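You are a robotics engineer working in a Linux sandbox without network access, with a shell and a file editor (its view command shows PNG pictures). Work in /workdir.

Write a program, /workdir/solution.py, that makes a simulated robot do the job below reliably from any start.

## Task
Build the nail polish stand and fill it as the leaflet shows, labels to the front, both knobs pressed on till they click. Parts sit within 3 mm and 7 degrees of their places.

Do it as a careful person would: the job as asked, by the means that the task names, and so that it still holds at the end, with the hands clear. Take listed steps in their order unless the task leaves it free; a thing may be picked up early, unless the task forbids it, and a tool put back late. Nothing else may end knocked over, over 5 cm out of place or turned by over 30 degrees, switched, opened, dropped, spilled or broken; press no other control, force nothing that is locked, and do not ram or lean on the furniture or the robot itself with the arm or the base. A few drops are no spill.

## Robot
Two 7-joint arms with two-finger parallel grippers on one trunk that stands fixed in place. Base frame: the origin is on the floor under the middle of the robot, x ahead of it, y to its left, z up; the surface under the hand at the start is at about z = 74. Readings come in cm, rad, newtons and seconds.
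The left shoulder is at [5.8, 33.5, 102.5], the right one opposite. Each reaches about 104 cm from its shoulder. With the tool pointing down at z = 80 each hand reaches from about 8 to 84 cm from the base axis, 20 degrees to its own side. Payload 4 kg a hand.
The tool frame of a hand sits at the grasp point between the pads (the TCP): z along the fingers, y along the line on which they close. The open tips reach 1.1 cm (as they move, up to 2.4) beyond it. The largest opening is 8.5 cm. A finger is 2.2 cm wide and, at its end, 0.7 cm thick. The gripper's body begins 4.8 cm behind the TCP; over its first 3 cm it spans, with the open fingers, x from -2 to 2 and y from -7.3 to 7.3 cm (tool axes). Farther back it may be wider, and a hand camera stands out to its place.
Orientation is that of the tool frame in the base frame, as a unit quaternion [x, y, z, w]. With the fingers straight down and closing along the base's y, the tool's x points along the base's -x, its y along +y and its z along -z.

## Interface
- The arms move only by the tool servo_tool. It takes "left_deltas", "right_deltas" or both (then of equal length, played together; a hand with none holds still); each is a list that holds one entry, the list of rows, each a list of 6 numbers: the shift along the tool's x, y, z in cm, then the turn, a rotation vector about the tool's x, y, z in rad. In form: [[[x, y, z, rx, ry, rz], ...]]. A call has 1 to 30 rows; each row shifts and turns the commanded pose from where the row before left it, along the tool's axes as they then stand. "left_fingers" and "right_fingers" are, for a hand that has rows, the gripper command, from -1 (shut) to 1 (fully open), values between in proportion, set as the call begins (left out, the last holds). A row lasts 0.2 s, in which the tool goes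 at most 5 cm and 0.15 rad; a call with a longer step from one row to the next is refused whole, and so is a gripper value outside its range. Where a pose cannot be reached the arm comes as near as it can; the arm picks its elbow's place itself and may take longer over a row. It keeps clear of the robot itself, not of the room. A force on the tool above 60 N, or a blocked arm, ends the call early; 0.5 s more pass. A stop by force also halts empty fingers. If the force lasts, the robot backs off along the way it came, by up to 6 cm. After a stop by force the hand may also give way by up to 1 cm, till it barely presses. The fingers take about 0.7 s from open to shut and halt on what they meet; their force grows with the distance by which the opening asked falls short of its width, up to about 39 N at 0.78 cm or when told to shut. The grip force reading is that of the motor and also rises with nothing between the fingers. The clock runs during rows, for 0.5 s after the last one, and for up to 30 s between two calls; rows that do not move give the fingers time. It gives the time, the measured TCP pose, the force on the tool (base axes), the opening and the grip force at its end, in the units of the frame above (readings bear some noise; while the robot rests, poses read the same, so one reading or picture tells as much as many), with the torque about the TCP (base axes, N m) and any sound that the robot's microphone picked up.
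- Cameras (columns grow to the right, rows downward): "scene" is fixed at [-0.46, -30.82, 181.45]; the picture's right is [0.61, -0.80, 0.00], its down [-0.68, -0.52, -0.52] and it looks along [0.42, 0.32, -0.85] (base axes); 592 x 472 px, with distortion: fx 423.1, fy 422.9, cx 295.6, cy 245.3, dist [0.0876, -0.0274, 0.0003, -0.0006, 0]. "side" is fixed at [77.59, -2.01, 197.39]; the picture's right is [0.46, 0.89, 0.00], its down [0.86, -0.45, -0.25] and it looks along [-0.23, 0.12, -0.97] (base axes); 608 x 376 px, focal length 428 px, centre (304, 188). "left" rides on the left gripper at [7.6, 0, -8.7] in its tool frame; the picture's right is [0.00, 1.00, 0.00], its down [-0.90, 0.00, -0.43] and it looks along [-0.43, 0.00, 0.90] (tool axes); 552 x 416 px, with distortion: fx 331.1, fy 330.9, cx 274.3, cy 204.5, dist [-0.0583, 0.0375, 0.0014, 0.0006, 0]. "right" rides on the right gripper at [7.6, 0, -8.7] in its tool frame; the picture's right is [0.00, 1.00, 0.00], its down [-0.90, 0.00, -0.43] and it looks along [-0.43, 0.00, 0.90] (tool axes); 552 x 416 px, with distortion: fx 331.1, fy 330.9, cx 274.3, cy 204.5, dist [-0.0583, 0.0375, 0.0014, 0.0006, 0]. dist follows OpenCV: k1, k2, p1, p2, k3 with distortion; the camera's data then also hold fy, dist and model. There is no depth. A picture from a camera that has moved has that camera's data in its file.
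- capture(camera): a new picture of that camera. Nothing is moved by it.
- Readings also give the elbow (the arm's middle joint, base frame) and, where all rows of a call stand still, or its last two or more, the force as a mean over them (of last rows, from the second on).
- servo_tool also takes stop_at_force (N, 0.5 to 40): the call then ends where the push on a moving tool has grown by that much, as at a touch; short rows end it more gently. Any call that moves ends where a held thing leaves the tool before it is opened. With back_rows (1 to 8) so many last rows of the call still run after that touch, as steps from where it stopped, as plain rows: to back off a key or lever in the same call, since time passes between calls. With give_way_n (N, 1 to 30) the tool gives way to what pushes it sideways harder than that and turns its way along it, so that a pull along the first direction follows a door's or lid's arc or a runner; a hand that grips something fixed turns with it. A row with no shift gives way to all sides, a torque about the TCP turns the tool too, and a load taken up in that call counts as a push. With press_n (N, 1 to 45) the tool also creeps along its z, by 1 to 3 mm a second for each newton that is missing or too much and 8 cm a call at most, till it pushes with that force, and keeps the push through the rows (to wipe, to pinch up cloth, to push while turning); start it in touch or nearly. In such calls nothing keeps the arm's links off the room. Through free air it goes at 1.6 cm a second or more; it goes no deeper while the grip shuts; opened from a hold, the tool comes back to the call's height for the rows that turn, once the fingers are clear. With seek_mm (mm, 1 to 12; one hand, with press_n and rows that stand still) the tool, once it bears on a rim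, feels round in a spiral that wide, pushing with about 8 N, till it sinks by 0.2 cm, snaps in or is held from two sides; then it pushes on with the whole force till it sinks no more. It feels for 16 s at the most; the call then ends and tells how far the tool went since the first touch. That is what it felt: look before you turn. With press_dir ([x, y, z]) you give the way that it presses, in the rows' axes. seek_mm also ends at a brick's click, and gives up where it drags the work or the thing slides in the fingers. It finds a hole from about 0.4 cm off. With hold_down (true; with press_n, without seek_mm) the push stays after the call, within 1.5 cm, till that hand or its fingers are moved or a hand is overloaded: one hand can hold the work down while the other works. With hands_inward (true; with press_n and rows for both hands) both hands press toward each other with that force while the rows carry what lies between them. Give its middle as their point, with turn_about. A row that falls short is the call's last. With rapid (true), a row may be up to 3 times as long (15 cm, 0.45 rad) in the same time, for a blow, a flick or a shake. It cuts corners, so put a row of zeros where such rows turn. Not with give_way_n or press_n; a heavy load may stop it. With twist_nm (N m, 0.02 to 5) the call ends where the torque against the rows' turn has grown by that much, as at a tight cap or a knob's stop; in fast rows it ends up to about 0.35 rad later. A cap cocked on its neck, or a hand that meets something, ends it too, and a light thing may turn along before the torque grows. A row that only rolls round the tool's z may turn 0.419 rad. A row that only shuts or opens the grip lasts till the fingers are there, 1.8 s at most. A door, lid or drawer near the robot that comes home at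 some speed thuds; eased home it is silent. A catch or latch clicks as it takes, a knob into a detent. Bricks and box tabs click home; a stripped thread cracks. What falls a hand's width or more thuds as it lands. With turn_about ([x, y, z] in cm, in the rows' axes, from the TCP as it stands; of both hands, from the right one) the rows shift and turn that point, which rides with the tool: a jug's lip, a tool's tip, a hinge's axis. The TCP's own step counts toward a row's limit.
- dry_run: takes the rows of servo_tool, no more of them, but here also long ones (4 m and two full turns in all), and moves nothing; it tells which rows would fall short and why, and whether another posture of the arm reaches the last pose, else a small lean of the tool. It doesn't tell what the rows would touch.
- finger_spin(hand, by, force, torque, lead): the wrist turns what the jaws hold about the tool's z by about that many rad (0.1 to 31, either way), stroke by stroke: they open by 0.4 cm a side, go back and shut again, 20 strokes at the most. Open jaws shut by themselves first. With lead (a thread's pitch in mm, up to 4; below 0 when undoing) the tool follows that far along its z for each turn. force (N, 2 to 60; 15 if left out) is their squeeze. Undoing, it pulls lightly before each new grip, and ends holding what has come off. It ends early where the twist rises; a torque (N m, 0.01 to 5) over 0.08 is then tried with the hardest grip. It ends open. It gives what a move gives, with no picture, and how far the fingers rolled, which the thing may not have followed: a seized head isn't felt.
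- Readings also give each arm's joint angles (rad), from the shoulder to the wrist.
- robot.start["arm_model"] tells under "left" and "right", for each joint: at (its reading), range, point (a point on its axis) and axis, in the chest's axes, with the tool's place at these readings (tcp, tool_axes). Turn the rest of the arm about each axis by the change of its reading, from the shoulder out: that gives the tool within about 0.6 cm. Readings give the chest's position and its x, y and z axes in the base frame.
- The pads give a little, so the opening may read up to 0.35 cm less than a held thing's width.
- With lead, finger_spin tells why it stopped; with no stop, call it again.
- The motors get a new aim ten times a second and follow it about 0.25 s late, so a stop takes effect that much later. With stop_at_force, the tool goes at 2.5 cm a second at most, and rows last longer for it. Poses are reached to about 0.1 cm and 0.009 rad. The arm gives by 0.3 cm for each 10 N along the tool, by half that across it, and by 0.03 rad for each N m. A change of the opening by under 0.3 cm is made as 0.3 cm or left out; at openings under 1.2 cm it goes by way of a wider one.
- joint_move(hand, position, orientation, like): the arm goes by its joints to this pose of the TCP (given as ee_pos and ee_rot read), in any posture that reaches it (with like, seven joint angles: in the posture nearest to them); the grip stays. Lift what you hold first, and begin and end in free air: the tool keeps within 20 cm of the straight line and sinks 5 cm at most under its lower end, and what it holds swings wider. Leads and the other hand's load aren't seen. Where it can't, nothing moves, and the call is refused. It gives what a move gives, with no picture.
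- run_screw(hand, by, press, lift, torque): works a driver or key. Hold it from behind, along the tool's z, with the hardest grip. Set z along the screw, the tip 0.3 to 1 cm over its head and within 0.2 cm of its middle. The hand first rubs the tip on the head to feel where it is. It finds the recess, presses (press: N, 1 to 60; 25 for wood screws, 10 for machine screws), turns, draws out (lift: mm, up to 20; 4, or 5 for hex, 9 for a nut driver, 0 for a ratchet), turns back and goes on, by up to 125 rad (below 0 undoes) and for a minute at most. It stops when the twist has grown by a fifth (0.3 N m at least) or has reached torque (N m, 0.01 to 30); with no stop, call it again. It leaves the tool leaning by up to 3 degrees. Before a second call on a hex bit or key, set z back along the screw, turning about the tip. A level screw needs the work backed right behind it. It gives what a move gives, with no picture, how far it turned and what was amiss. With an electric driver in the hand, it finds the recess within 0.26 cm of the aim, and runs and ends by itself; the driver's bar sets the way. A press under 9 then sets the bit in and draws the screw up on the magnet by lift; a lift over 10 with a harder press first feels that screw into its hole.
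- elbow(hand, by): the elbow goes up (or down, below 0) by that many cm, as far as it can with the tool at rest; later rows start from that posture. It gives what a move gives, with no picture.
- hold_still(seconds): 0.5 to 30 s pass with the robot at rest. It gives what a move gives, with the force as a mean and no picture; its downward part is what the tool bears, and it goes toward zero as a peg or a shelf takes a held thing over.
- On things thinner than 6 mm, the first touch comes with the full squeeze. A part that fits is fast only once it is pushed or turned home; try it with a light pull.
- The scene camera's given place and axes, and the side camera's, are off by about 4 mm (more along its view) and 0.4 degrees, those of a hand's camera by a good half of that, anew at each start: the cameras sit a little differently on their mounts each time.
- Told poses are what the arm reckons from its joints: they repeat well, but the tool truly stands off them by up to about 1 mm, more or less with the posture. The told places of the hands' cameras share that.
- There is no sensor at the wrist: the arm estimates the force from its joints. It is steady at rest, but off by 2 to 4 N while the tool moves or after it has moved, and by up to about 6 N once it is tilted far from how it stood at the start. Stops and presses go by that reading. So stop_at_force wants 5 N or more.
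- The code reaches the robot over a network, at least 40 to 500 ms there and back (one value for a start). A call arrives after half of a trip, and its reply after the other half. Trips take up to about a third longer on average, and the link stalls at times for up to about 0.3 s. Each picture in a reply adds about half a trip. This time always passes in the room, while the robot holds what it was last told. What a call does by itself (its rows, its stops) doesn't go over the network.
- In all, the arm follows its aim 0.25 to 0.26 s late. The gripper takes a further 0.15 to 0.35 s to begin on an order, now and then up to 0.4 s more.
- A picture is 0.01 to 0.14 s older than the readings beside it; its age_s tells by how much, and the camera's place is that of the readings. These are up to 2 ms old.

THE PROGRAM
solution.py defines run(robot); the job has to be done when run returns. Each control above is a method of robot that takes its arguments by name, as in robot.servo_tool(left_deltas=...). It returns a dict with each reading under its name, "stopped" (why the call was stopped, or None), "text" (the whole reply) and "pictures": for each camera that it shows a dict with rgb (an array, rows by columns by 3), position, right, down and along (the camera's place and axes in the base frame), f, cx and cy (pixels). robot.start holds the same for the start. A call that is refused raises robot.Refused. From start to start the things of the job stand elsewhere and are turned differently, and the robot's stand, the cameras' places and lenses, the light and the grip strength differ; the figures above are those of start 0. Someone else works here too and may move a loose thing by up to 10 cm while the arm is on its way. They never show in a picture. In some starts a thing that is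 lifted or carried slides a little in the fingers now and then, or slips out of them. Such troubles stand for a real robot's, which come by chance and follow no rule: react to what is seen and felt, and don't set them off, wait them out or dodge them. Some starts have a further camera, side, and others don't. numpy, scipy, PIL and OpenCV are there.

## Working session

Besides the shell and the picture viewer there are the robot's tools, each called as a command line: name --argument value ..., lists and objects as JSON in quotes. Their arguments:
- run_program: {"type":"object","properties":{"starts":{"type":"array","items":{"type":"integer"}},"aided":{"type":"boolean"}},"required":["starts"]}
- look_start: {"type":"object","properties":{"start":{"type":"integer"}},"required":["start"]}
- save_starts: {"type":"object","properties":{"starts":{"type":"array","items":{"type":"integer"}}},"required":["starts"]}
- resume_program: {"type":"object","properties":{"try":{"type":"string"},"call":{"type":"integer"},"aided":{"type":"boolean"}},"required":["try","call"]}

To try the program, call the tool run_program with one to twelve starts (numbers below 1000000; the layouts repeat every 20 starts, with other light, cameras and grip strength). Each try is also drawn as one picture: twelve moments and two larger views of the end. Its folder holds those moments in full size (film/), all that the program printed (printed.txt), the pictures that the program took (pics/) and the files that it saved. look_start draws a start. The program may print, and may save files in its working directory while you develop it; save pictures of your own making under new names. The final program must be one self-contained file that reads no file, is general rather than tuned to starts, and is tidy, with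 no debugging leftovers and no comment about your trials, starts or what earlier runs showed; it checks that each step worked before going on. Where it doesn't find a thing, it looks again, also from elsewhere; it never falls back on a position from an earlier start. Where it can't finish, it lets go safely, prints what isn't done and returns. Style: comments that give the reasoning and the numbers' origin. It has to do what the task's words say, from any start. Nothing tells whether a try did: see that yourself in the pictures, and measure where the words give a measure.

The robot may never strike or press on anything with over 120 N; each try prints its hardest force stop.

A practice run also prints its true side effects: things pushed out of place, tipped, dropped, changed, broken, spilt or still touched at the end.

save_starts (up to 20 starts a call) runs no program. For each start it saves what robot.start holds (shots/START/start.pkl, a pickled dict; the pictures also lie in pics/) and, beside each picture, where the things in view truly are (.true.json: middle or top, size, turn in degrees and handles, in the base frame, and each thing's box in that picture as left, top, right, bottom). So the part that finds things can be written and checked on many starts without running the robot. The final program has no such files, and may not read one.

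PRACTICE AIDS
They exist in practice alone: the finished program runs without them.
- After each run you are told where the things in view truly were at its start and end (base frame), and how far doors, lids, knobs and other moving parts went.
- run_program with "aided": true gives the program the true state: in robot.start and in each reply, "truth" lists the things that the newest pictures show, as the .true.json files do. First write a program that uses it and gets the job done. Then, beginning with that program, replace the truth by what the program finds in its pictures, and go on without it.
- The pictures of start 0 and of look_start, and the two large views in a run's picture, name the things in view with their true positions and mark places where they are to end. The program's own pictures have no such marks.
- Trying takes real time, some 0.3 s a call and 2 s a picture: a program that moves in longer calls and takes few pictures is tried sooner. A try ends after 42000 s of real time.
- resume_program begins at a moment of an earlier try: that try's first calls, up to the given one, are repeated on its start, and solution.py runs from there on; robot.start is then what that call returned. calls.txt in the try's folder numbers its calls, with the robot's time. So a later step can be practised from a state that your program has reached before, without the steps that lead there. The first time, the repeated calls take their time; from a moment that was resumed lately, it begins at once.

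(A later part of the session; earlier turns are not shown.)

View /workdir/tmp/a.png

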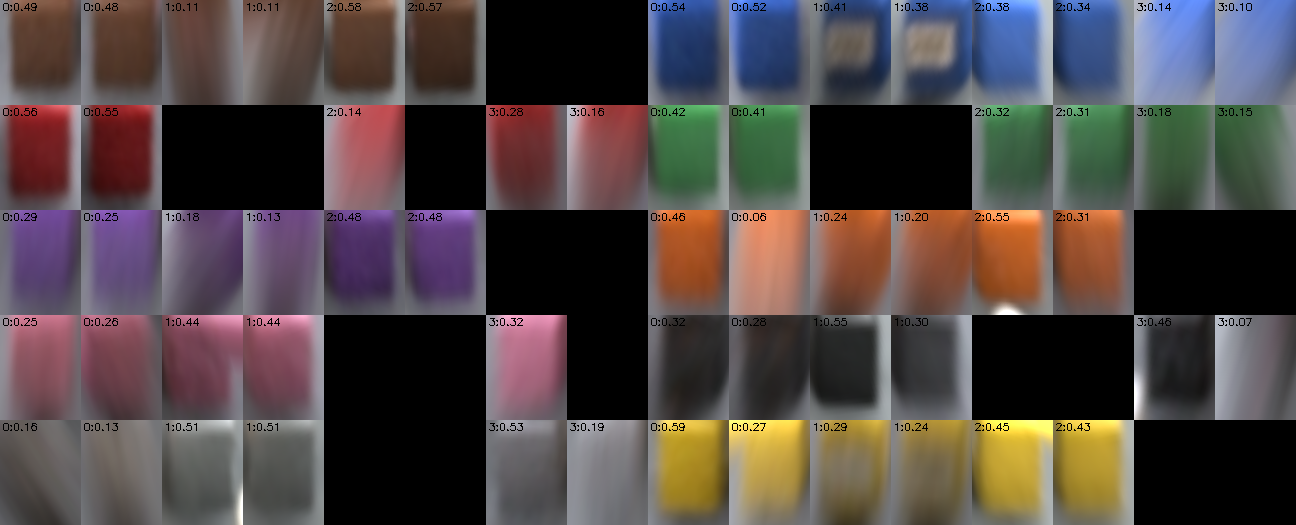

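```bash
cd /workdir && cat src/10_geom.py src/20_vision.py
```

```text
"""Builds the nail polish stand and fills it as the leaflet shows.

Lengths are in cm, angles in rad, poses are 4 x 4 matrices in the base frame.
"""
import functools
import itertools

import cv2
import numpy as np
from scipy import fft, ndimage
from scipy.optimize import linear_sum_assignment
from scipy.spatial.transform import Rotation

DEG = np.pi / 180
X, Y, Z = np.eye(3)
TABLE = 74.0


# ---------------------------------------------------------------- poses

def shift(*by):
    pose = np.eye(4)
    pose[:3, 3] = np.ravel(by)
    return pose


def turn(vector):
    pose = np.eye(4)
    pose[:3, :3] = cv2.Rodrigues(np.asarray(vector, float))[0]
    return pose


def inv(pose):
    out = np.eye(4)
    out[:3, :3] = pose[:3, :3].T
    out[:3, 3] = -pose[:3, 3] @ pose[:3, :3]
    return out


def apply(pose, points):
    return np.asarray(points, float) @ pose[:3, :3].T + pose[:3, 3]


def step_pose(step):
    """The pose for a shift and a rotation vector, as in a servo row."""
    return shift(step[:3]) @ turn(step[3:])


def step_between(a, b):
    """The shift and rotation vector, in a's axes, that lead from a to b."""
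    d = inv(a) @ b
    return np.r_[d[:3, 3], Rotation.from_matrix(d[:3, :3]).as_rotvec()]


def wrap(angle, period=2 * np.pi):
    return (angle + period / 2) % period - period / 2


def yaw_of(pose):
    return np.arctan2(pose[1, 0], pose[0, 0])


def norm(vectors):
    return np.linalg.norm(vectors, axis=-1)


def unit(vectors):
    return vectors / (norm(vectors)[..., None] + 1e-12)


def grid(*axes):
    return np.stack(np.meshgrid(*axes, indexing="ij"), -1).reshape(-1, len(axes))


def span(half, step):
    """Values from about -half to half, zero among them."""
    n = int(round(half / step))
    return np.arange(-n, n + 1) * step


# ---------------------------------------------------------------- shapes

def box(x, y, z):
    """A box as [low corner, high corner]; a single number is a half width."""
    return np.array([(-a, a) if np.isscalar(a) else sorted(a) for a in (x, y, z)], float).T


def around(middle, width):
    return middle - width / 2, middle + width / 2


def lathe(profile, x=0.0, y=0.0):
    """The corner points of a convex body turned from (radius, height) pairs."""
    a = np.arange(32) * np.pi / 16
    return np.vstack([np.c_[x + r * np.cos(a), y + r * np.sin(a), np.full(32, z)]
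                      for r, z in profile])


def skin(boxes, gap=0.8):
    """Points on the boxes' faces, at most gap apart."""
    points = []
    for low, high in boxes:
        p = grid(*[np.linspace(a, b, int(np.ceil((b - a) / gap)) + 1) for a, b in zip(low, high)])
        points.append(p[((p == low) | (p == high)).any(1)])
    return np.vstack(points)


class Shape:
    """A rigid part: blocks less cuts, with convex round bodies and drilled holes."""

    EDGE_GAP = 0.25

    def __init__(self, name, blocks=(), cuts=(), rounds=(), holes=()):
        self.name, self.rounds = name, rounds
        self.boxes, edges = [], [np.empty((0, 6))]
        if blocks:
            planes = [np.unique(np.array([*blocks, *cuts])[:, :, k].round(4)) for k in range(3)]
            middles = grid(*[(p[1:] + p[:-1]) / 2 for p in planes])
            solid = np.zeros(len(middles), bool)
            for group, filled in (blocks, True), (cuts, False):
                for low, high in group:
                    solid[((middles > low) & (middles < high)).all(1)] = filled
            solid = solid.reshape([len(p) - 1 for p in planes])
            edges += self._edges(solid, planes)
            self.boxes = self._merge(solid, planes)
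        for x, y, z, radius in holes:
            rim = lathe([(radius, z)], x, y)[::2]
            edges.append(np.c_[rim, np.cross(Z, rim - (x, y, z)) * np.pi / 8])
        self.edges = np.vstack(edges)
        self.flat_boxes = np.reshape(self.boxes, (-1, 2, 3))
        self.boxes = np.array(self.boxes + [[r.min(0), r.max(0)] for r in rounds])
        self.skin = skin(self.boxes)
        self.low, self.high = self.skin.min(0), self.skin.max(0)
        self.middle = (self.low + self.high) / 2
        self.radius = norm(self.high - self.middle)

    def _edges(self, solid, planes):
        """Short pieces (middle, run) of the outer edges: where one of four cells is solid."""
        pieces = []
        for k in range(3):
            i, j = [a for a in range(3) if a != k]
            s = np.pad(solid.transpose(i, j, k), 1).astype(int)
            outer = (s[1:, 1:] + s[:-1, 1:] + s[1:, :-1] + s[:-1, :-1] == 1).astype(int)
            change = np.diff(outer, axis=2)
            for (a, b, first), (_, _, last) in zip(np.argwhere(change > 0), np.argwhere(change < 0)):
                # Corners are rounded off by blur, so the last millimetre is left out.
                low, high = planes[k][first] + 0.1, planes[k][last] - 0.1
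                n = max(1, int(round((high - low) / self.EDGE_GAP)))
                piece = np.zeros((n, 6))
                piece[:, i], piece[:, j], piece[:, 3 + k] = planes[i][a], planes[j][b], (high - low) / n
                piece[:, k] = low + (np.arange(n) + 0.5) * (high - low) / n
                pieces.append(piece)
        return pieces

    @staticmethod
    def _merge(solid, planes):
        """A few large boxes that cover the solid cells."""
        boxes, left = [], solid.copy()
        while left.any():
            low = np.argwhere(left)[0]
            high = low + 1
            for k in range(3):
                while high[k] < solid.shape[k]:
                    wider = high + np.eye(3, dtype=int)[k]
                    if not solid[tuple(map(slice, low, wider))].all():
                        break
                    high = wider
            left[tuple(map(slice, low, high))] = False
            boxes.append([[planes[k][end[k]] for k in range(3)] for end in (low, high)])
        return boxes


# The kit, measured in close pictures of the hand cameras. In every part's frame x runs
# across the stand, y toward its back and z up from the part's underside. Boards are 0.9
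# thick, and every slot and hole is 0.06 wider than what goes into it.
BOARD = 0.9
PLAY = 0.06
SIDE_X = 9.5                    # the sides' middle planes
HALF_LENGTH = 11.3              # of tiers, rail and header
PITCH = 4.6                     # of the wells and of the steps
STEP_Y = (-6.2, -1.6, 3.0)      # the steps' middles, front to back
STEP_Z = (3.3, 6.3, 9.3)
PEG_HEIGHT = 1.7                # each step has a peg for its tier
TONGUE = 1.1                    # under a side, for the base's slot
RAIL_Y, NOTCH_FLOOR, NOTCH_LIP = 6.35, 11.15, 13.3
DOWEL_Y, POST_TOP, DOWEL_TOP = 7.865, 17.15, 21.45
WELL, WELL_FLOOR = 2.76, 0.5
ENDS = (-SIDE_X, SIDE_X)


def well_places(count):
    return (np.arange(count) - (count - 1) / 2) * PITCH


def tier_shape(name, wells):
    return Shape(name, [box(HALF_LENGTH, 2.2, (0, 1.4))],
                 [box(around(x, BOARD + PLAY), 0.9 + PLAY / 2, (0, 1.4)) for x in ENDS]
                 + [box(around(x, WELL), WELL / 2, (WELL_FLOOR, 1.4)) for x in well_places(wells)])


def side_shape():
    t = BOARD / 2
    blocks = [box(t, 5.0, (0, TONGUE)), box(t, (5.3, 8.9), (TONGUE, NOTCH_LIP)),
              box(t, (RAIL_Y, 8.9), (TONGUE, POST_TOP))]
    for y, z in zip(STEP_Y, STEP_Z):
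        blocks += [box(t, around(y, PITCH), (TONGUE, z)), box(t, around(y, 1.8), (z, z + PEG_HEIGHT))]
    notch = box(t, around(RAIL_Y, BOARD + PLAY), (NOTCH_FLOOR, POST_TOP))
    dowel = lathe([(0.35, POST_TOP), (0.35, DOWEL_TOP - 0.1), (0.29, DOWEL_TOP)], 0, DOWEL_Y)
    return Shape("side", blocks, [notch], [dowel])


def bottle_shape():
    corner = lathe([(0.3 * np.cos(a), 0.3 * np.sin(a)) for a in span(90, 30) * DEG])[::2]
    body = np.vstack([corner + c for c in grid((-0.99, 0.99), (-0.99, 0.99), (0.3, 3.3))])
    return Shape("bottle", rounds=[body, lathe([(0.76, 4.12), (0.66, 7.44), (0.52, 7.6)])])


BASE = Shape("base", [box(11.8, 9.5, (0, 1.2))],
             [box(around(x, BOARD + PLAY), 5.0 + PLAY / 2, (0, 1.2)) for x in ENDS])
SIDE = side_shape()
TIER3 = tier_shape("three-well tier", 3)
TIER4 = tier_shape("four-well tier", 4)
PLANK = tier_shape("tier", 0)       # what both kinds have in common
RAIL = Shape("back rail", [box(HALF_LENGTH, BOARD / 2, (0, 5.0))],
             [box(around(x, BOARD + PLAY), BOARD / 2, (0, 2.5)) for x in ENDS])
HEADER = Shape("header", [box(HALF_LENGTH, 0.8, (0, 3.4))],
               holes=[(x, 0, z, 0.38) for x in ENDS for z in (0, 3.4)])
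KNOB = Shape("knob", rounds=[lathe([(0.75, 0), (1.1, 0.65), (1.1, 1.3), (0.82, 1.9), (0.0, 2.25)])])
BOTTLE = bottle_shape()
RACK = Shape("rack", [box(7.4, 6.5, (0, 1.75))])


def tip_reach(opening):
    """How far the tips lie beyond the TCP: they swing on 5.7 cm links, 1.1 when open."""
    return np.sqrt(5.7 ** 2 - (opening / 2 - 0.55) ** 2) - 3.28


def finger_boxes(opening):
    """Tip, pad, knuckle and the slanting links of both fingers, in the tool frame."""
    y, tip = opening / 2, tip_reach(opening)
    elbow = 6.4 + 0.22 * y
    one = [box(1.1, (y, y + 0.7), (tip - 0.7, tip)),
           box(1.1, (y, y + 1.3), (tip - 3.7, tip - 0.7)),
           box(1.9, (y, y + 1.6), (tip - 4.1, tip - 3.5))]
    for i in range(4):
        one.append(box(2.0, (y * (1 - i / 4), y + 3.0 + (elbow - y - 3.0) * (i + 1) / 4),
                       (tip - 5.1 - i, tip - 4.1 - i)))
    return np.concatenate([one, np.sort(np.array(one) * (1, -1, 1), axis=1)])


# The rest of the hand, as the other hand's camera shows it: body, flange and wrist, the
# hand camera with its stalk, a box opposite to it, and the wrist's own camera housing.
PALM = skin([box(2.0, 7.3, (-10.0, -4.8)), box(3.8, 3.8, (-24.0, -10.0)),
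             box((6.3, 10.2), 1.6, (-11.4, -8.0)), box((3.8, 7.5), 0.6, (-12.6, -10.0)),
             box((-5.8, -2.8), 2.0, (-11.9, -7.9)), box((3.8, 8.4), 4.7, (-17.2, -13.5))])


class Thing:
    """A part in the room. Its pose is relative to its parent: the base, a hand or nothing."""

    def __init__(self, shape, pose, colour=None):
        self.shape, self.pose, self.colour = shape, pose, colour
        self.parent = None

    def __str__(self):
        return f"{self.colour} {self.shape.name}" if self.colour else self.shape.name

    def world(self, view=None):
        """The pose in the base frame; of a held thing, as of the view's picture."""
        return self.pose if self.parent is None else self.parent.world(view) @ self.pose

    def middle(self):
        return apply(self.world(), self.shape.middle)


# ---------------------------------------------------------------- pictures

# A hand camera's right, down and along as columns, in the tool's axes.
CAMERA_AXES = turn(-np.arcsin(0.4303) * Y) @ turn(90 * DEG * Z)


class Correction:
    """A small unknown pose: how a camera sits on its mount, or a tool off its told pose."""

    def __init__(self):
        self.pose = np.eye(4)


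class Camera(Correction):
    """A hand camera: its seat on the mount, and the colour in which it shows the grey table."""

    grey = None


def sample(image, pixels):
    """The image's values at pixels of any shape, interpolated."""
    flat = np.zeros((-(-pixels[..., 0].size // 512) * 512 + 512, 2), np.float32)
    flat[:pixels[..., 0].size] = pixels.reshape(-1, 2)
    values = cv2.remap(image, flat.reshape(-1, 512, 2), None, cv2.INTER_LINEAR,
                       borderMode=cv2.BORDER_REPLICATE)
    values = values.reshape(len(flat), -1)[:pixels[..., 0].size]
    return values.reshape(pixels.shape[:-1] + image.shape[2:])


def rays_hit(points, eye, boxes, grow):
    """Which of the lines from the points to the eye pass through a box."""
    slope = 1 / (eye - points + 1e-9)
    near, far = 0.0, 1.0
    for k in range(3):
        a = (boxes[:, 0, k, None] - grow - points[:, k]) * slope[:, k]
        b = (boxes[:, 1, k, None] + grow - points[:, k]) * slope[:, k]
        near, far = np.maximum(near, np.minimum(a, b)), np.minimum(far, np.maximum(a, b))
    return (near < far).any(0)


# Red, green and blue in percent of the table's grey: of the parts' tops and of the bottles' bodies.
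COLOURS = {"white": (190, 185, 177), "rose": (186, 118, 137), "wood": (159, 124, 82), "gold": (135, 103, 35),
           "red": (110, 30, 32), "orange": (142, 71, 26), "yellow": (151, 126, 38), "green": (48, 95, 57),
           "blue": (45, 66, 111), "purple": (73, 48, 97), "pink": (148, 89, 111), "brown": (72, 47, 35),
           "grey": (94, 94, 96), "black": (34, 34, 34)}


def colour_gap(rgb, colour):
    """How far colours lie from a named one in light or shade; bright cameras clip at 165."""
    lights = np.arange(0.5, 2.2, 0.15) if colour == "gold" else (0.75, 0.87, 1.0, 1.13)
    shades = np.minimum(np.outer(lights, COLOURS[colour]), 165).astype(np.float32)
    rgb = np.minimum(rgb, 165)
    return np.sqrt(np.abs((rgb ** 2).sum(-1) + ((shades ** 2).sum(1) - 2 * rgb @ shades.T).min(-1)))


class View:
    """One picture, with its camera and the hands' poses at that moment."""

    def __init__(self, picture, name, mount, tools, openings):
        self.name, self.mount, self.sway = name, mount, Correction()
        self.tools, self.openings = dict(tools), openings
        self.rgb = cv2.GaussianBlur(np.asarray(picture["rgb"], np.float32), (0, 0), 0.6)
        self.size = np.array(self.rgb.shape[1::-1])
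        self.focal = np.array([picture["f"], picture.get("fy", picture["f"])])
        # The told centre counts from the picture's corner, not from the first pixel's middle.
        self.centre = np.array([picture["cx"], picture["cy"]]) - 0.5
        self.dist = np.array(picture.get("dist", np.zeros(5)), float)
        axes = np.array([picture[k] for k in ("right", "down", "along")], float).T
        self.told = shift(picture["position"]) @ turn(Rotation.from_matrix(axes).as_rotvec())
        # The camera's axes are told with one digit more than the tool's.
        self.tools[name] = self.told @ CAMERA_AXES.T
        self.tools[name][:3, 3] = tools[name][:3, 3]
        self.hand = np.concatenate([finger_boxes(openings[name]), [box(3.8, 3.8, (-8.5, -6.5))]])
        if mount.grey is None:
            mount.grey = np.median(self.colours(grid(np.arange(33, 62), np.arange(-50, 50), [TABLE])), axis=0)
        self.rgb *= (100 / mount.grey).astype(np.float32)
        self.masks = {}

    def camera(self):
        return self.told @ self.sway.pose @ self.mount.pose

    def project(self, points):
        q = apply(inv(self.camera()), points)
        depth = np.maximum(q[..., 2], 0.01)
        x, y = np.clip(q[..., 0] / depth, -1.6, 1.6), np.clip(q[..., 1] / depth, -1.6, 1.6)
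        k1, k2, p1, p2, k3 = self.dist
        r = x * x + y * y
        radial = 1 + r * (k1 + r * (k2 + r * k3))
        return np.stack([x * radial + 2 * p1 * x * y + p2 * (r + 2 * x * x),
                         y * radial + 2 * p2 * x * y + p1 * (r + 2 * y * y)], -1) * self.focal + self.centre

    def on_level(self, pixels, z):
        """Where the pixels' rays meet the level z."""
        plain = (np.reshape(pixels, (-1, 1, 2)) - self.centre) / self.focal
        plain = cv2.undistortPoints(plain, np.eye(3), self.dist)[:, 0]
        camera = self.camera()
        rays = np.c_[plain, np.ones(len(plain))] @ camera[:3, :3].T
        return camera[:3, 3] + rays * (z - camera[2, 3]) / np.minimum(rays[:, 2:], -1e-3)

    def inside(self, pixels, border=4):
        return ((pixels >= border) & (pixels < self.size - 1 - border)).all(-1)

    def hidden(self, points, things=()):
        """Which points lie behind the fingers or behind one of the things."""
        eye = self.camera()[:3, 3]
        screens = [(t.world(self), t.shape.boxes, 0.08) for t in things]
        screens.append((self.tools[self.name], self.hand, 0.2))
        out = np.zeros(len(points), bool)
        for pose, boxes, grow in screens:
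            local, local_eye = apply(inv(pose), points), apply(inv(pose), eye)
            whole = np.array([[boxes[:, 0].min(0), boxes[:, 1].max(0)]])
            near = ~out & rays_hit(local, local_eye, whole, grow)
            if near.any():
                out[near] = rays_hit(local[near], local_eye, boxes, grow)
        return out

    def colours(self, points, things=()):
        """The colours of those points that are in sight."""
        pixels = self.project(points)
        return sample(self.rgb, pixels[self.inside(pixels) & ~self.hidden(points, things)])

    def mask(self, colour, things):
        """Two layers: where the picture has the colour, and where neither hand nor things cover it."""
        if colour not in self.masks:
            self.masks[colour] = colour_gap(self.rgb, colour) < 18
        layers = np.dstack([self.masks[colour], np.ones(self.rgb.shape[:2])]).astype(np.float32)
        for pose, boxes in [(self.tools[self.name], self.hand)] + [(t.world(self), t.shape.boxes) for t in things]:
            for corners in boxes:
                pixels = self.project(apply(pose, grid(*corners.T + (-0.1, 0.1))))
                cv2.fillConvexPoly(layers, cv2.convexHull(pixels.round().astype(np.int32)), (0, 0))
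        return layers

    def image(self, shape):
        """The picture in which the shape's edges show best."""
        if shape is not KNOB:
            return self.rgb
        # Glints on the gold are stronger than its outline, but all of it is yellower than grey.
        return np.clip(self.rgb[..., [1, 1, 1]] - self.rgb[..., 2:], 0, 45)

    def outline(self, thing, scene=()):
        """The thing's visible edges as short pieces (middle, run) in its own frame."""
        shape, pose = thing.shape, thing.world(self)
        eye = apply(inv(pose), self.camera()[:3, 3])
        pieces = shape.edges
        # Round bodies go from far to near, each covering the outlines behind it.
        for body in sorted(shape.rounds, key=lambda b: -norm(b.mean(0) - eye)):
            pixels = self.project(apply(pose, body)).astype(np.float32)
            hull = cv2.convexHull(pixels, returnPoints=False)[:, 0]
            if len(hull) < 3:
                continue
            sides = unit(np.roll(pixels[hull], -1, 0) - pixels[hull])
            offset = self.project(apply(pose, pieces[:, :3]))[:, None] - pixels[hull]
            outside = (offset[..., 0] * sides[:, 1] - offset[..., 1] * sides[:, 0]).max(1) > 2
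            loop = body[np.r_[hull, hull[0]]]
            along = np.r_[0, np.cumsum(norm(np.diff(loop, axis=0)))]
            marks = np.linspace(0, along[-1], int(along[-1] / 0.2) + 2)
            loop = np.stack([np.interp(marks, along, loop[:, k]) for k in range(3)], 1)
            pieces = np.vstack([pieces[outside], np.c_[(loop[1:] + loop[:-1]) / 2, np.diff(loop, axis=0)]])
        pieces = pieces[self.inside(self.project(apply(pose, pieces[:, :3])))]
        if len(shape.flat_boxes):
            start = pieces[:, :3] + 0.03 * unit(eye - pieces[:, :3])
            pieces = pieces[~rays_hit(start, eye, shape.flat_boxes, 1e-5)]
        return pieces[~self.hidden(apply(pose, pieces[:, :3]), [t for t in scene if t is not thing])]


# ---------------------------------------------------------------- fitting shapes to edges

FAINTEST_EDGE = 2.3     # percent of the table's grey a pixel; the cameras' grain stays below this


class Match:
    """For each visible piece of a thing's outline, the picture's edges next to it."""

    def __init__(self, view, thing, scene, reach):
        self.view, self.thing = view, thing
        pieces = view.outline(thing, scene)
        pose = thing.world(view)
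        self.points = pieces[:, :3]
        self.pixels = view.project(apply(pose, self.points))
        run = view.project(apply(pose, self.points + 0.1 * pieces[:, 3:])) - self.pixels
        along = unit(run)
        self.normal = along[:, ::-1] * (1, -1)
        # Pieces count by their length in the picture, up to the 5 px over which errors go together.
        self.weight = np.minimum(10 * norm(run) / 5, 1.0)
        # An edge with a parallel one within the blur, or in the shade on the table, reads off.
        apart = self.pixels[None].astype(np.float32) - self.pixels[:, None].astype(np.float32)
        i, j = np.nonzero((np.abs(apart) < 5).all(-1))
        off_line = norm(np.cross(self.points[j] - self.points[i], unit(pieces[i, 3:]))) > 0.25
        twin = (off_line & (np.abs((apart[i, j] * self.normal[i]).sum(1)) < 3.0)
                & (np.abs((along[i] * along[j]).sum(1)) > 0.9))
        self.weight[np.unique(i[twin])] *= 0.3
        depth = norm(apply(pose, self.points) - view.camera()[:3, 3])
        self.weight[np.unique(i[twin & (depth[i] > depth[j] + 0.2)])] = 0
        self.weight[apply(pose, self.points)[:, 2] < TABLE + 0.3] *= 0.1

        offsets = span(reach + 1.5, 0.5)
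        line = self.pixels[:, None] + offsets[:, None] * self.normal[:, None]
        colours = sample(view.image(thing.shape), np.array([line + k * along[:, None] for k in (-1.2, 0, 1.2)]))
        colours = colours.mean(0)
        slope = norm(colours[:, 2:] - colours[:, :-2]) / np.sqrt(3)
        before, here, after = slope[:, :-2], slope[:, 1:-1], slope[:, 2:]
        peak = (here >= before) & (here > after) & (here > FAINTEST_EDGE)
        bend = np.minimum(before - 2 * here + after, -1e-6)
        self.edges = offsets[2:-2] + 0.25 * (before - after) / bend * peak
        self.strength = here * peak

    def misses(self, tolerance):
        """Each piece's distance from its likeliest edge (px), and the trust in that edge."""
        pixels = self.view.project(apply(self.thing.world(self.view), self.points))
        miss = self.edges - ((pixels - self.pixels) * self.normal).sum(1)[:, None]
        near = 1 / (1 + (miss / tolerance) ** 2)
        best = np.arange(len(miss)), np.argmax(np.sqrt(self.strength) * near, axis=1)
        strength = self.strength[best]
        return miss[best], near[best] ** 2 * strength / (strength + 6)

    def found(self):
        """How much of the outline lies on edges."""
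        miss, trust = self.misses(1.0)
        return self.weight[(np.abs(miss) < 1.0) & (trust > 0)].sum()


def fit(views, things, freedom, scene=(), reaches=(6, 3, 2)):
    """Moves the poses named in freedom till the things' outlines lie on the pictures' edges.

    freedom gives, for things and Corrections, the spread of their present pose as three
    shifts and three turns. Returns, for each thing, the share of its outline that was found.
    """
    column = {node: 6 * i for i, node in enumerate(freedom)}
    first = [node.pose for node in freedom]
    prior = 1 / np.maximum(np.concatenate([[]] + list(freedom.values())), 1e-5) ** 2
    for reach in reaches:
        matches = [Match(v, t, scene, reach) for v in views for t in things]
        matches = [m for m in matches if len(m.points)]
        for tolerance in np.array([0.7, 0.5, 0.35, 0.3]) * reach if freedom else ():
            system = np.diag(prior)
            pull = -prior * np.concatenate([step_between(a, n.pose) for a, n in zip(first, freedom)])
            for m in matches:
                view, thing = m.view, m.thing
                miss, trust = m.misses(tolerance)
                points = apply(thing.world(view), m.points)
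                moved = view.project(points + 0.01 * np.r_[np.zeros((1, 3)), np.eye(3)][:, None])
                gain = ((moved[1:] - moved[0]) * m.normal).sum(-1).T / 0.01
                chain = [(thing, thing.world(view), 1), (view.mount, view.camera(), -1),
                         (view.sway, view.camera(), -1)]
                if thing.parent in column:
                    chain.append((thing.parent, thing.parent.world(view), 1))
                slopes = np.zeros((len(points), len(prior)))
                for node, pose, sign in chain:
                    if node in column:
                        lever = np.cross(points - pose[:3, 3], gain)
                        slopes[:, column[node]:column[node] + 6] = sign * np.c_[gain @ pose[:3, :3],
                                                                                lever @ pose[:3, :3]]
                weight = m.weight * trust / max(0.3, tolerance / 2) ** 2
                system += slopes.T @ (slopes * weight[:, None])
                pull += slopes.T @ (miss * weight)
            step = np.linalg.solve(system, pull)
            for node, at in column.items():
                node.pose = node.pose @ step_pose(step[at:at + 6])
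    return [sum(m.found() for m in matches if m.thing is t)
            / (sum(m.weight.sum() for m in matches if m.thing is t) + 1) for t in things]
```

```bash
cd /workdir && ls src && cat src/00* 2>/dev/null; cat src/25_search.py src/30_arm.py
```

```text
10_geom.py
20_vision.py
25_search.py
30_arm.py
40_task.py
# ---------------------------------------------------------------- searching the table

MAP_CORNER, MAP_CELL, MAP_CELLS = np.array([14.0, -76.8]), 0.3, (256, 512)

# The colour by which a shape is sought; a bottle is sought by its cap.
PAINT = {BASE: "rose", HEADER: "rose", SIDE: "white", RAIL: "white", BOTTLE: "white",
         TIER3: "wood", TIER4: "wood", PLANK: "wood", KNOB: "gold", RACK: None}


def level_maps(views, colour, levels, known):
    """For each cell of each level, the share of the pictures that show the colour there."""
    cells = grid(*[c + MAP_CELL * np.arange(n) for c, n in zip(MAP_CORNER, MAP_CELLS)], [0])
    votes = np.zeros((len(levels), len(cells), 2), np.float32)
    for view in views:
        mask = view.mask(colour, [t for t in known if PAINT[t.shape] == colour])
        for i, z in enumerate(levels):
            pixels = view.project(cells + z * Z)
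            votes[i] += sample(mask, pixels) * view.inside(pixels)[:, None]
    return (votes[..., 0] / (votes[..., 1] + 0.3)).reshape(-1, *MAP_CELLS)


def resting(shape, level=TABLE, tipped=(0, 0, 0)):
    """The shape's pose with its middle over the origin, turned by tipped and lying on the level."""
    pose = turn(tipped) @ shift(-shape.middle)
    return shift(0, 0, level - apply(pose, shape.skin)[:, 2].min()) @ pose


def stencil(shape, pose):
    """Points on the shape's top near its rim, with weights above 0, and round it, below 0."""
    axis = span(15, MAP_CELL)
    cells = grid(axis, axis)
    tops = np.zeros(len(cells))
    for corners in shape.boxes[1:] if shape is BOTTLE else shape.boxes:
        low, high = np.sort(apply(pose, corners), axis=0)
        inside = ((cells >= low[:2]) & (cells <= high[:2])).all(1)
        # A round body is widest below its top.
        tops[inside] = np.maximum(tops[inside], high[2] - (0.8 if shape in (BOTTLE, KNOB) else 0))
    tops = tops.reshape(len(axis), -1).round(1)
    away, nearest = ndimage.distance_transform_edt(tops == 0, MAP_CELL, return_indices=True)
    on = (tops > 0) & (ndimage.distance_transform_edt(tops > 0, MAP_CELL) < 1.0)
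    off = (away > 0.35) & (away < 1.0)
    weights = (on / on.sum() - off / off.sum()).ravel()
    return np.c_[cells, tops[tuple(nearest)].ravel()][weights != 0], weights[weights != 0]


def candidates(views, shape, pose, known, count):
    """The likeliest places and headings of a shape that rests as in pose, each with its score."""
    points, weights = stencil(shape, pose)
    levels = np.unique(points[:, 2])
    spectra = fft.rfft2(level_maps(views, PAINT[shape], levels, known))
    best, best_yaw = np.zeros(MAP_CELLS), np.zeros(MAP_CELLS)
    for yaw in np.arange(0, 360, 3 if shape.radius > 5 else 10) * DEG:
        cells = np.round(apply(turn(yaw * Z), points)[:, :2] / MAP_CELL).astype(int)
        spectrum = 0
        for z, level in zip(levels, spectra):
            kernel, here = np.zeros(MAP_CELLS, np.float32), points[:, 2] == z
            np.add.at(kernel, tuple(-cells[here].T), weights[here])
            spectrum = spectrum + level * fft.rfft2(kernel)
        score = fft.irfft2(spectrum)
        best_yaw[score > best] = yaw
        best = np.maximum(best, score)
    peaks = np.argwhere((best == ndimage.maximum_filter(best, 11)) & (best > 0.25))
    return [(best[i, j], shift(*MAP_CORNER + MAP_CELL * np.array([i, j]), 0) @ turn(best_yaw[i, j] * Z) @ pose)
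            for i, j in sorted(peaks, key=lambda p: -best[tuple(p)])[:count]]


def on_a_level(thing, along=0.5, about=0.1):
    """The spread of the pose of a thing that can only slide and turn on what it lies on."""
    up = np.abs(thing.world()[2, :3])
    return np.r_[along * (1 - up) + 0.03, about * up + 0.003]


def settle(views, thing, known):
    """Fits a thing that lies loose; returns the share of its outline that was found."""
    def trial(pose):
        thing.pose = pose
        return fit(views, [thing], {thing: on_a_level(thing, about=0.3)}, known, (8, 4, 2))[0], thing.pose

    # A standing bottle's round cap says nothing about how its body is turned.
    spins = (0, 30, -30) if thing.shape is BOTTLE and thing.pose[2, 2] > 0.9 else (0,)
    share, thing.pose = max([trial(p) for p in [thing.pose @ turn(a * DEG * Z) for a in spins]], key=lambda t: t[0])
    return share


def overlap(a, b):
    """Whether two things would take up the same room."""
    for one, other in (a, b), (b, a):
        points = apply(inv(other.world()) @ one.world(), np.vstack([one.shape.skin, one.shape.boxes.mean(1)]))
        low, high = other.shape.boxes[:, 0, None] + 0.3, other.shape.boxes[:, 1, None] - 0.3
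        if ((points > low) & (points < high)).all(-1).any():
            return True
    return False


def sightings(views, ways, known, count):
    """The best finds, count at the most, among ways to rest, each given as (shape, pose)."""
    rated = []
    for shape, pose in ways:
        for score, guess in candidates(views, shape, pose, known, count + 8):
            thing = Thing(shape, guess)
            near = sorted((v for v in views if v.inside(v.project(thing.middle()))),
                          key=lambda v: norm(v.told[:3, 3] - thing.middle()))
            share = settle(near[:5], thing, known)
            if share > 0.6:
                rated.append((share + score / 2, thing))
    found = []
    for _, thing in sorted(rated, key=lambda r: -r[0]):
        if len(found) < count and not any(overlap(thing, t) for t in [*known, *found]):
            found.append(thing)
    return found


def polish_colour(views, bottle, known):
    """The colour of a bottle's body, from points inside it that its cap doesn't cover."""
    points, colours = grid(span(0.7, 0.35), span(0.7, 0.35), (1.0, 2.0, 2.6, 3.2)), []
    for view in views:
        eye = apply(inv(bottle.world(view)), view.camera()[:3, 3])
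        free = points[~rays_hit(points, eye, BOTTLE.boxes[1:], 0.1)]
        colours.append(view.colours(apply(bottle.world(view), free), [t for t in known if t is not bottle]))
    return np.median(np.vstack(colours), axis=0)


def cards_relief(views, known):
    """The heights of the leaflet and the colour card: white tents that lean back by 30 degrees."""
    white = level_maps(views, "white", [TABLE + 0.5], known)[0] > 0.5
    white[:int((50 - MAP_CORNER[0]) / MAP_CELL)] = False    # they stand on the table's far half
    behind = np.maximum.accumulate(ndimage.binary_opening(white, np.ones((3, 7))), axis=0)
    return TABLE + np.minimum(np.cumsum(behind, axis=0) * MAP_CELL * np.tan(60 * DEG), 27)


# ---------------------------------------------------------------- arms

STILL = [0.0] * 6
WIDE = 8.5


class Trouble(Exception):
    """A step did not work out; it may be tried again."""


def tool_pose(point, heading, lean=0.0):
    """Fingers down, the camera looking toward heading; with lean, the tips point that way too."""
    return shift(point) @ turn(heading * Z) @ turn((np.pi - lean) * Y)


@functools.cache
def hand_points(opening):
    return np.vstack([PALM, skin(finger_boxes(opening))])


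class Relief:
    """The height of whatever stands on the table, widened by a margin, in cells of 1 mm."""

    def __init__(self, cards, things, margin):
        cards = ndimage.maximum_filter(cards.astype(np.float32), 2 * int(margin / MAP_CELL) + 3)
        self.heights = cv2.resize(cards, None, fx=3, fy=3, interpolation=cv2.INTER_NEAREST)
        solids = []
        for thing in things:
            pose = thing.world()
            wider = np.outer((-margin, margin), 1 - pose[2, :3] ** 2)
            solids += [apply(pose, grid(*(b + wider).T)) for b in thing.shape.boxes]
        for corners in sorted(solids, key=lambda c: c[:, 2].max()):
            cv2.fillConvexPoly(self.heights, cv2.convexHull(self._cells(corners)[:, ::-1]), corners[:, 2].max())

    def _cells(self, points):
        cells = (points[:, :2] - MAP_CORNER) * 3 / MAP_CELL + 1.5
        return np.clip(cells, 0, np.array(self.heights.shape) - 1).astype(np.int32)

    def lack(self, points):
        """By how much the points would have to rise to clear everything."""
        return (self.heights[tuple(self._cells(points).T)] - points[:, 2]).max()


def arch_over(heights):
    """The lowest curve without dips that stays above the heights."""
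    n, out = len(heights), np.array(heights, float)
    for i in range(n - 1):
        out[i + 1] = out[i] + max((out[i + 1:] - out[i]) / np.arange(1, n - i))
    return out


class Arm:
    """One arm: the pose that it was last told, how far its wrist is wound, and its load."""

    def __init__(self, cell, name):
        self.cell, self.name = cell, name
        self.sign = 1 if name == "left" else -1
        self.shoulder = np.array([5.8, 33.5 * self.sign, 102.5])
        self.rest = tool_pose((32, 54 * self.sign, 108), 40 * DEG * self.sign, -15 * DEG)
        self.aim, self.heading = self.world(), 0.0
        self.load = None

    def read(self, what):
        return self.cell.readings[f"{self.name}_{what}"]

    def world(self, view=None):
        if view is not None:
            return view.tools[self.name]
        return shift(self.read("ee_pos")) @ turn(Rotation.from_quat(self.read("ee_rot")).as_rotvec())

    # A course is (x, y, z, heading, two tilts). Its heading counts whole turns, because the
    # last joint stops just short of a full one: at the heading that points from the shoulder.

    def course(self, pose, near):
        axis = np.cross(-Z, pose[:3, 2])
        tilt = unit(axis) * np.arctan2(norm(axis), -pose[2, 2])
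        heading = near + wrap(yaw_of(turn(-tilt) @ pose) + np.pi - near)
        return np.r_[pose[:3, 3], heading, apply(turn(-heading * Z), tilt)[:2]]

    @staticmethod
    def pose(course):
        return shift(course[:3]) @ turn(course[3] * Z) @ turn(np.r_[course[4:], 0]) @ turn(np.pi * Y)

    def winding(self, course):
        x, y, _ = course[:3] - self.shoulder
        return self.sign * (course[3] - np.arctan2(y, x))

    def unwound(self, pose):
        """The pose's course within the wrist's range; the elbow can make up 25 degrees."""
        course = self.course(pose, self.heading)
        while self.winding(course) < -25 * DEG:
            course[3] += 2 * np.pi * self.sign
        while self.winding(course) > 345 * DEG:
            course[3] -= 2 * np.pi * self.sign
        return course

    def strain(self, pose):
        """Below 1 where the arm reaches the pose; the lengths are those of the arm's model."""
        wrist = apply(pose, -30.95 * Z) - self.shoulder
        upper, lower, far = 42.08, 31.45, norm(wrist)
        if not 26 < far < 72.5 or pose[1, 3] * self.sign < -32:     # the other hand rests beyond that
            return 2.0
        along = (upper ** 2 - lower ** 2 + far ** 2) / (2 * far)
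        elbow = wrist * along / far + unit(Z - wrist * wrist[2] / far ** 2) * np.sqrt(upper ** 2 - along ** 2)
        bend = np.arccos(np.clip(unit(wrist - elbow) @ pose[:3, 2], -1, 1))
        return max(far / 72.0, bend / 1.97)

    def rows(self, courses, stride):
        """Servo rows through the courses, at most stride cm and 0.14 rad each."""
        marks = [self.course(self.aim, self.heading)]
        for course in courses:
            way = course - marks[-1]
            count = int(max(norm(way[:3]) / stride, (abs(way[3]) + norm(way[4:])) / 0.14) - 1e-6) + 1
            marks += list(np.linspace(marks[-1], course, count + 1)[1:])
        poses = [self.pose(m) for m in marks]
        return [step_between(a, b).tolist() for a, b in zip(poses, poses[1:])], np.array(marks)

    def follow(self, courses, stride=4.5, **options):
        """Goes through the courses. Returns why it stopped early, or None."""
        rows, marks = self.rows(courses, stride)
        for first in range(0, len(rows), 30):
            stopped = self.cell.call("servo_tool", **{f"{self.name}_deltas": [rows[first:first + 30]]}, **options)
            passed = marks[first:first + 31]
            now = passed[-1]
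            if stopped:
                # The commanded pose stays on the rows' line, as far along as the tool got.
                line = np.linspace(passed[:-1], passed[1:], 100).reshape(-1, 6)
                off = line - self.course(self.world(), self.heading)
                off[:, 3:] = 10 * wrap(off[:, 3:])
                now = line[np.argmin(norm(off))]
            off = step_between(self.pose(now), self.world())
            if norm(off[:3]) > 0.5 or norm(off[3:]) > 0.03:
                # An arm that fell short or backed off goes on from where it stands.
                now, stopped = self.course(self.world(), now[3]), stopped or "the arm fell short"
            self.aim, self.heading = self.pose(now), now[3]
            if stopped:
                return stopped
        return None

    def move(self, *poses, **options):
        return self.follow([self.course(p, self.heading) for p in poses], **options)

    def grip(self, opening):
        command = float(np.clip(opening / 4.25 - 1, -1, 1))
        self.cell.call("servo_tool", **{f"{self.name}_deltas": [[STILL]], f"{self.name}_fingers": command})

    def points(self):
        """The hand and its load as points in the tool frame."""
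        points = hand_points(self.read("grip_width"))
        return points if self.load is None else np.vstack([points, apply(self.load.pose, self.load.shape.skin)])

    def route(self, pose, clearance=1.2):
        """Courses that lead straight up, over everything on the way and straight down to the pose."""
        start, end = self.course(self.aim, self.heading), self.unwound(pose)
        count = int(max(norm((end - start)[:2]) / 1.0, norm((end - start)[3:]) / 0.04) / 3) + 1
        line = np.linspace(start, end, 3 * count + 1)
        relief, points = self.cell.relief(clearance), self.points()
        line[:, 2] = arch_over([c[2] + max(0, relief.lack(apply(self.pose(c), points)) + clearance) for c in line])
        # The arm cuts corners by its delay, so it waits at both.
        return [line[0], line[0], *line[::3], line[-1], line[-1], end]

    def rise(self, by, **options):
        return self.move(shift(by * Z) @ self.aim, **options)

    def travel(self, pose):
        stopped = self.follow(self.route(pose))
        if stopped:
            raise Trouble(stopped)


class Cell:
    """The robot with its cameras, and all that is known to stand on the table."""

    def __init__(self, robot):
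        self.robot, self.readings = robot, robot.start
        self.left, self.right = self.arms = Arm(self, "left"), Arm(self, "right")
        self.mounts = {arm.name: Camera() for arm in self.arms}
        self.things = []
        self.cards = np.full(MAP_CELLS, TABLE)

    def call(self, control, **arguments):
        self.readings = getattr(self.robot, control)(**arguments)
        return self.readings["stopped"]

    def relief(self, margin, without=None):
        return Relief(self.cards, [t for t in self.things if t.parent not in self.arms and t is not without], margin)

    def look(self, arm):
        picture = self.robot.capture(camera=arm.name)["pictures"][arm.name]
        return View(picture, arm.name, self.mounts[arm.name], {a.name: a.world() for a in self.arms},
                    {a.name: a.read("grip_width") for a in self.arms})
```

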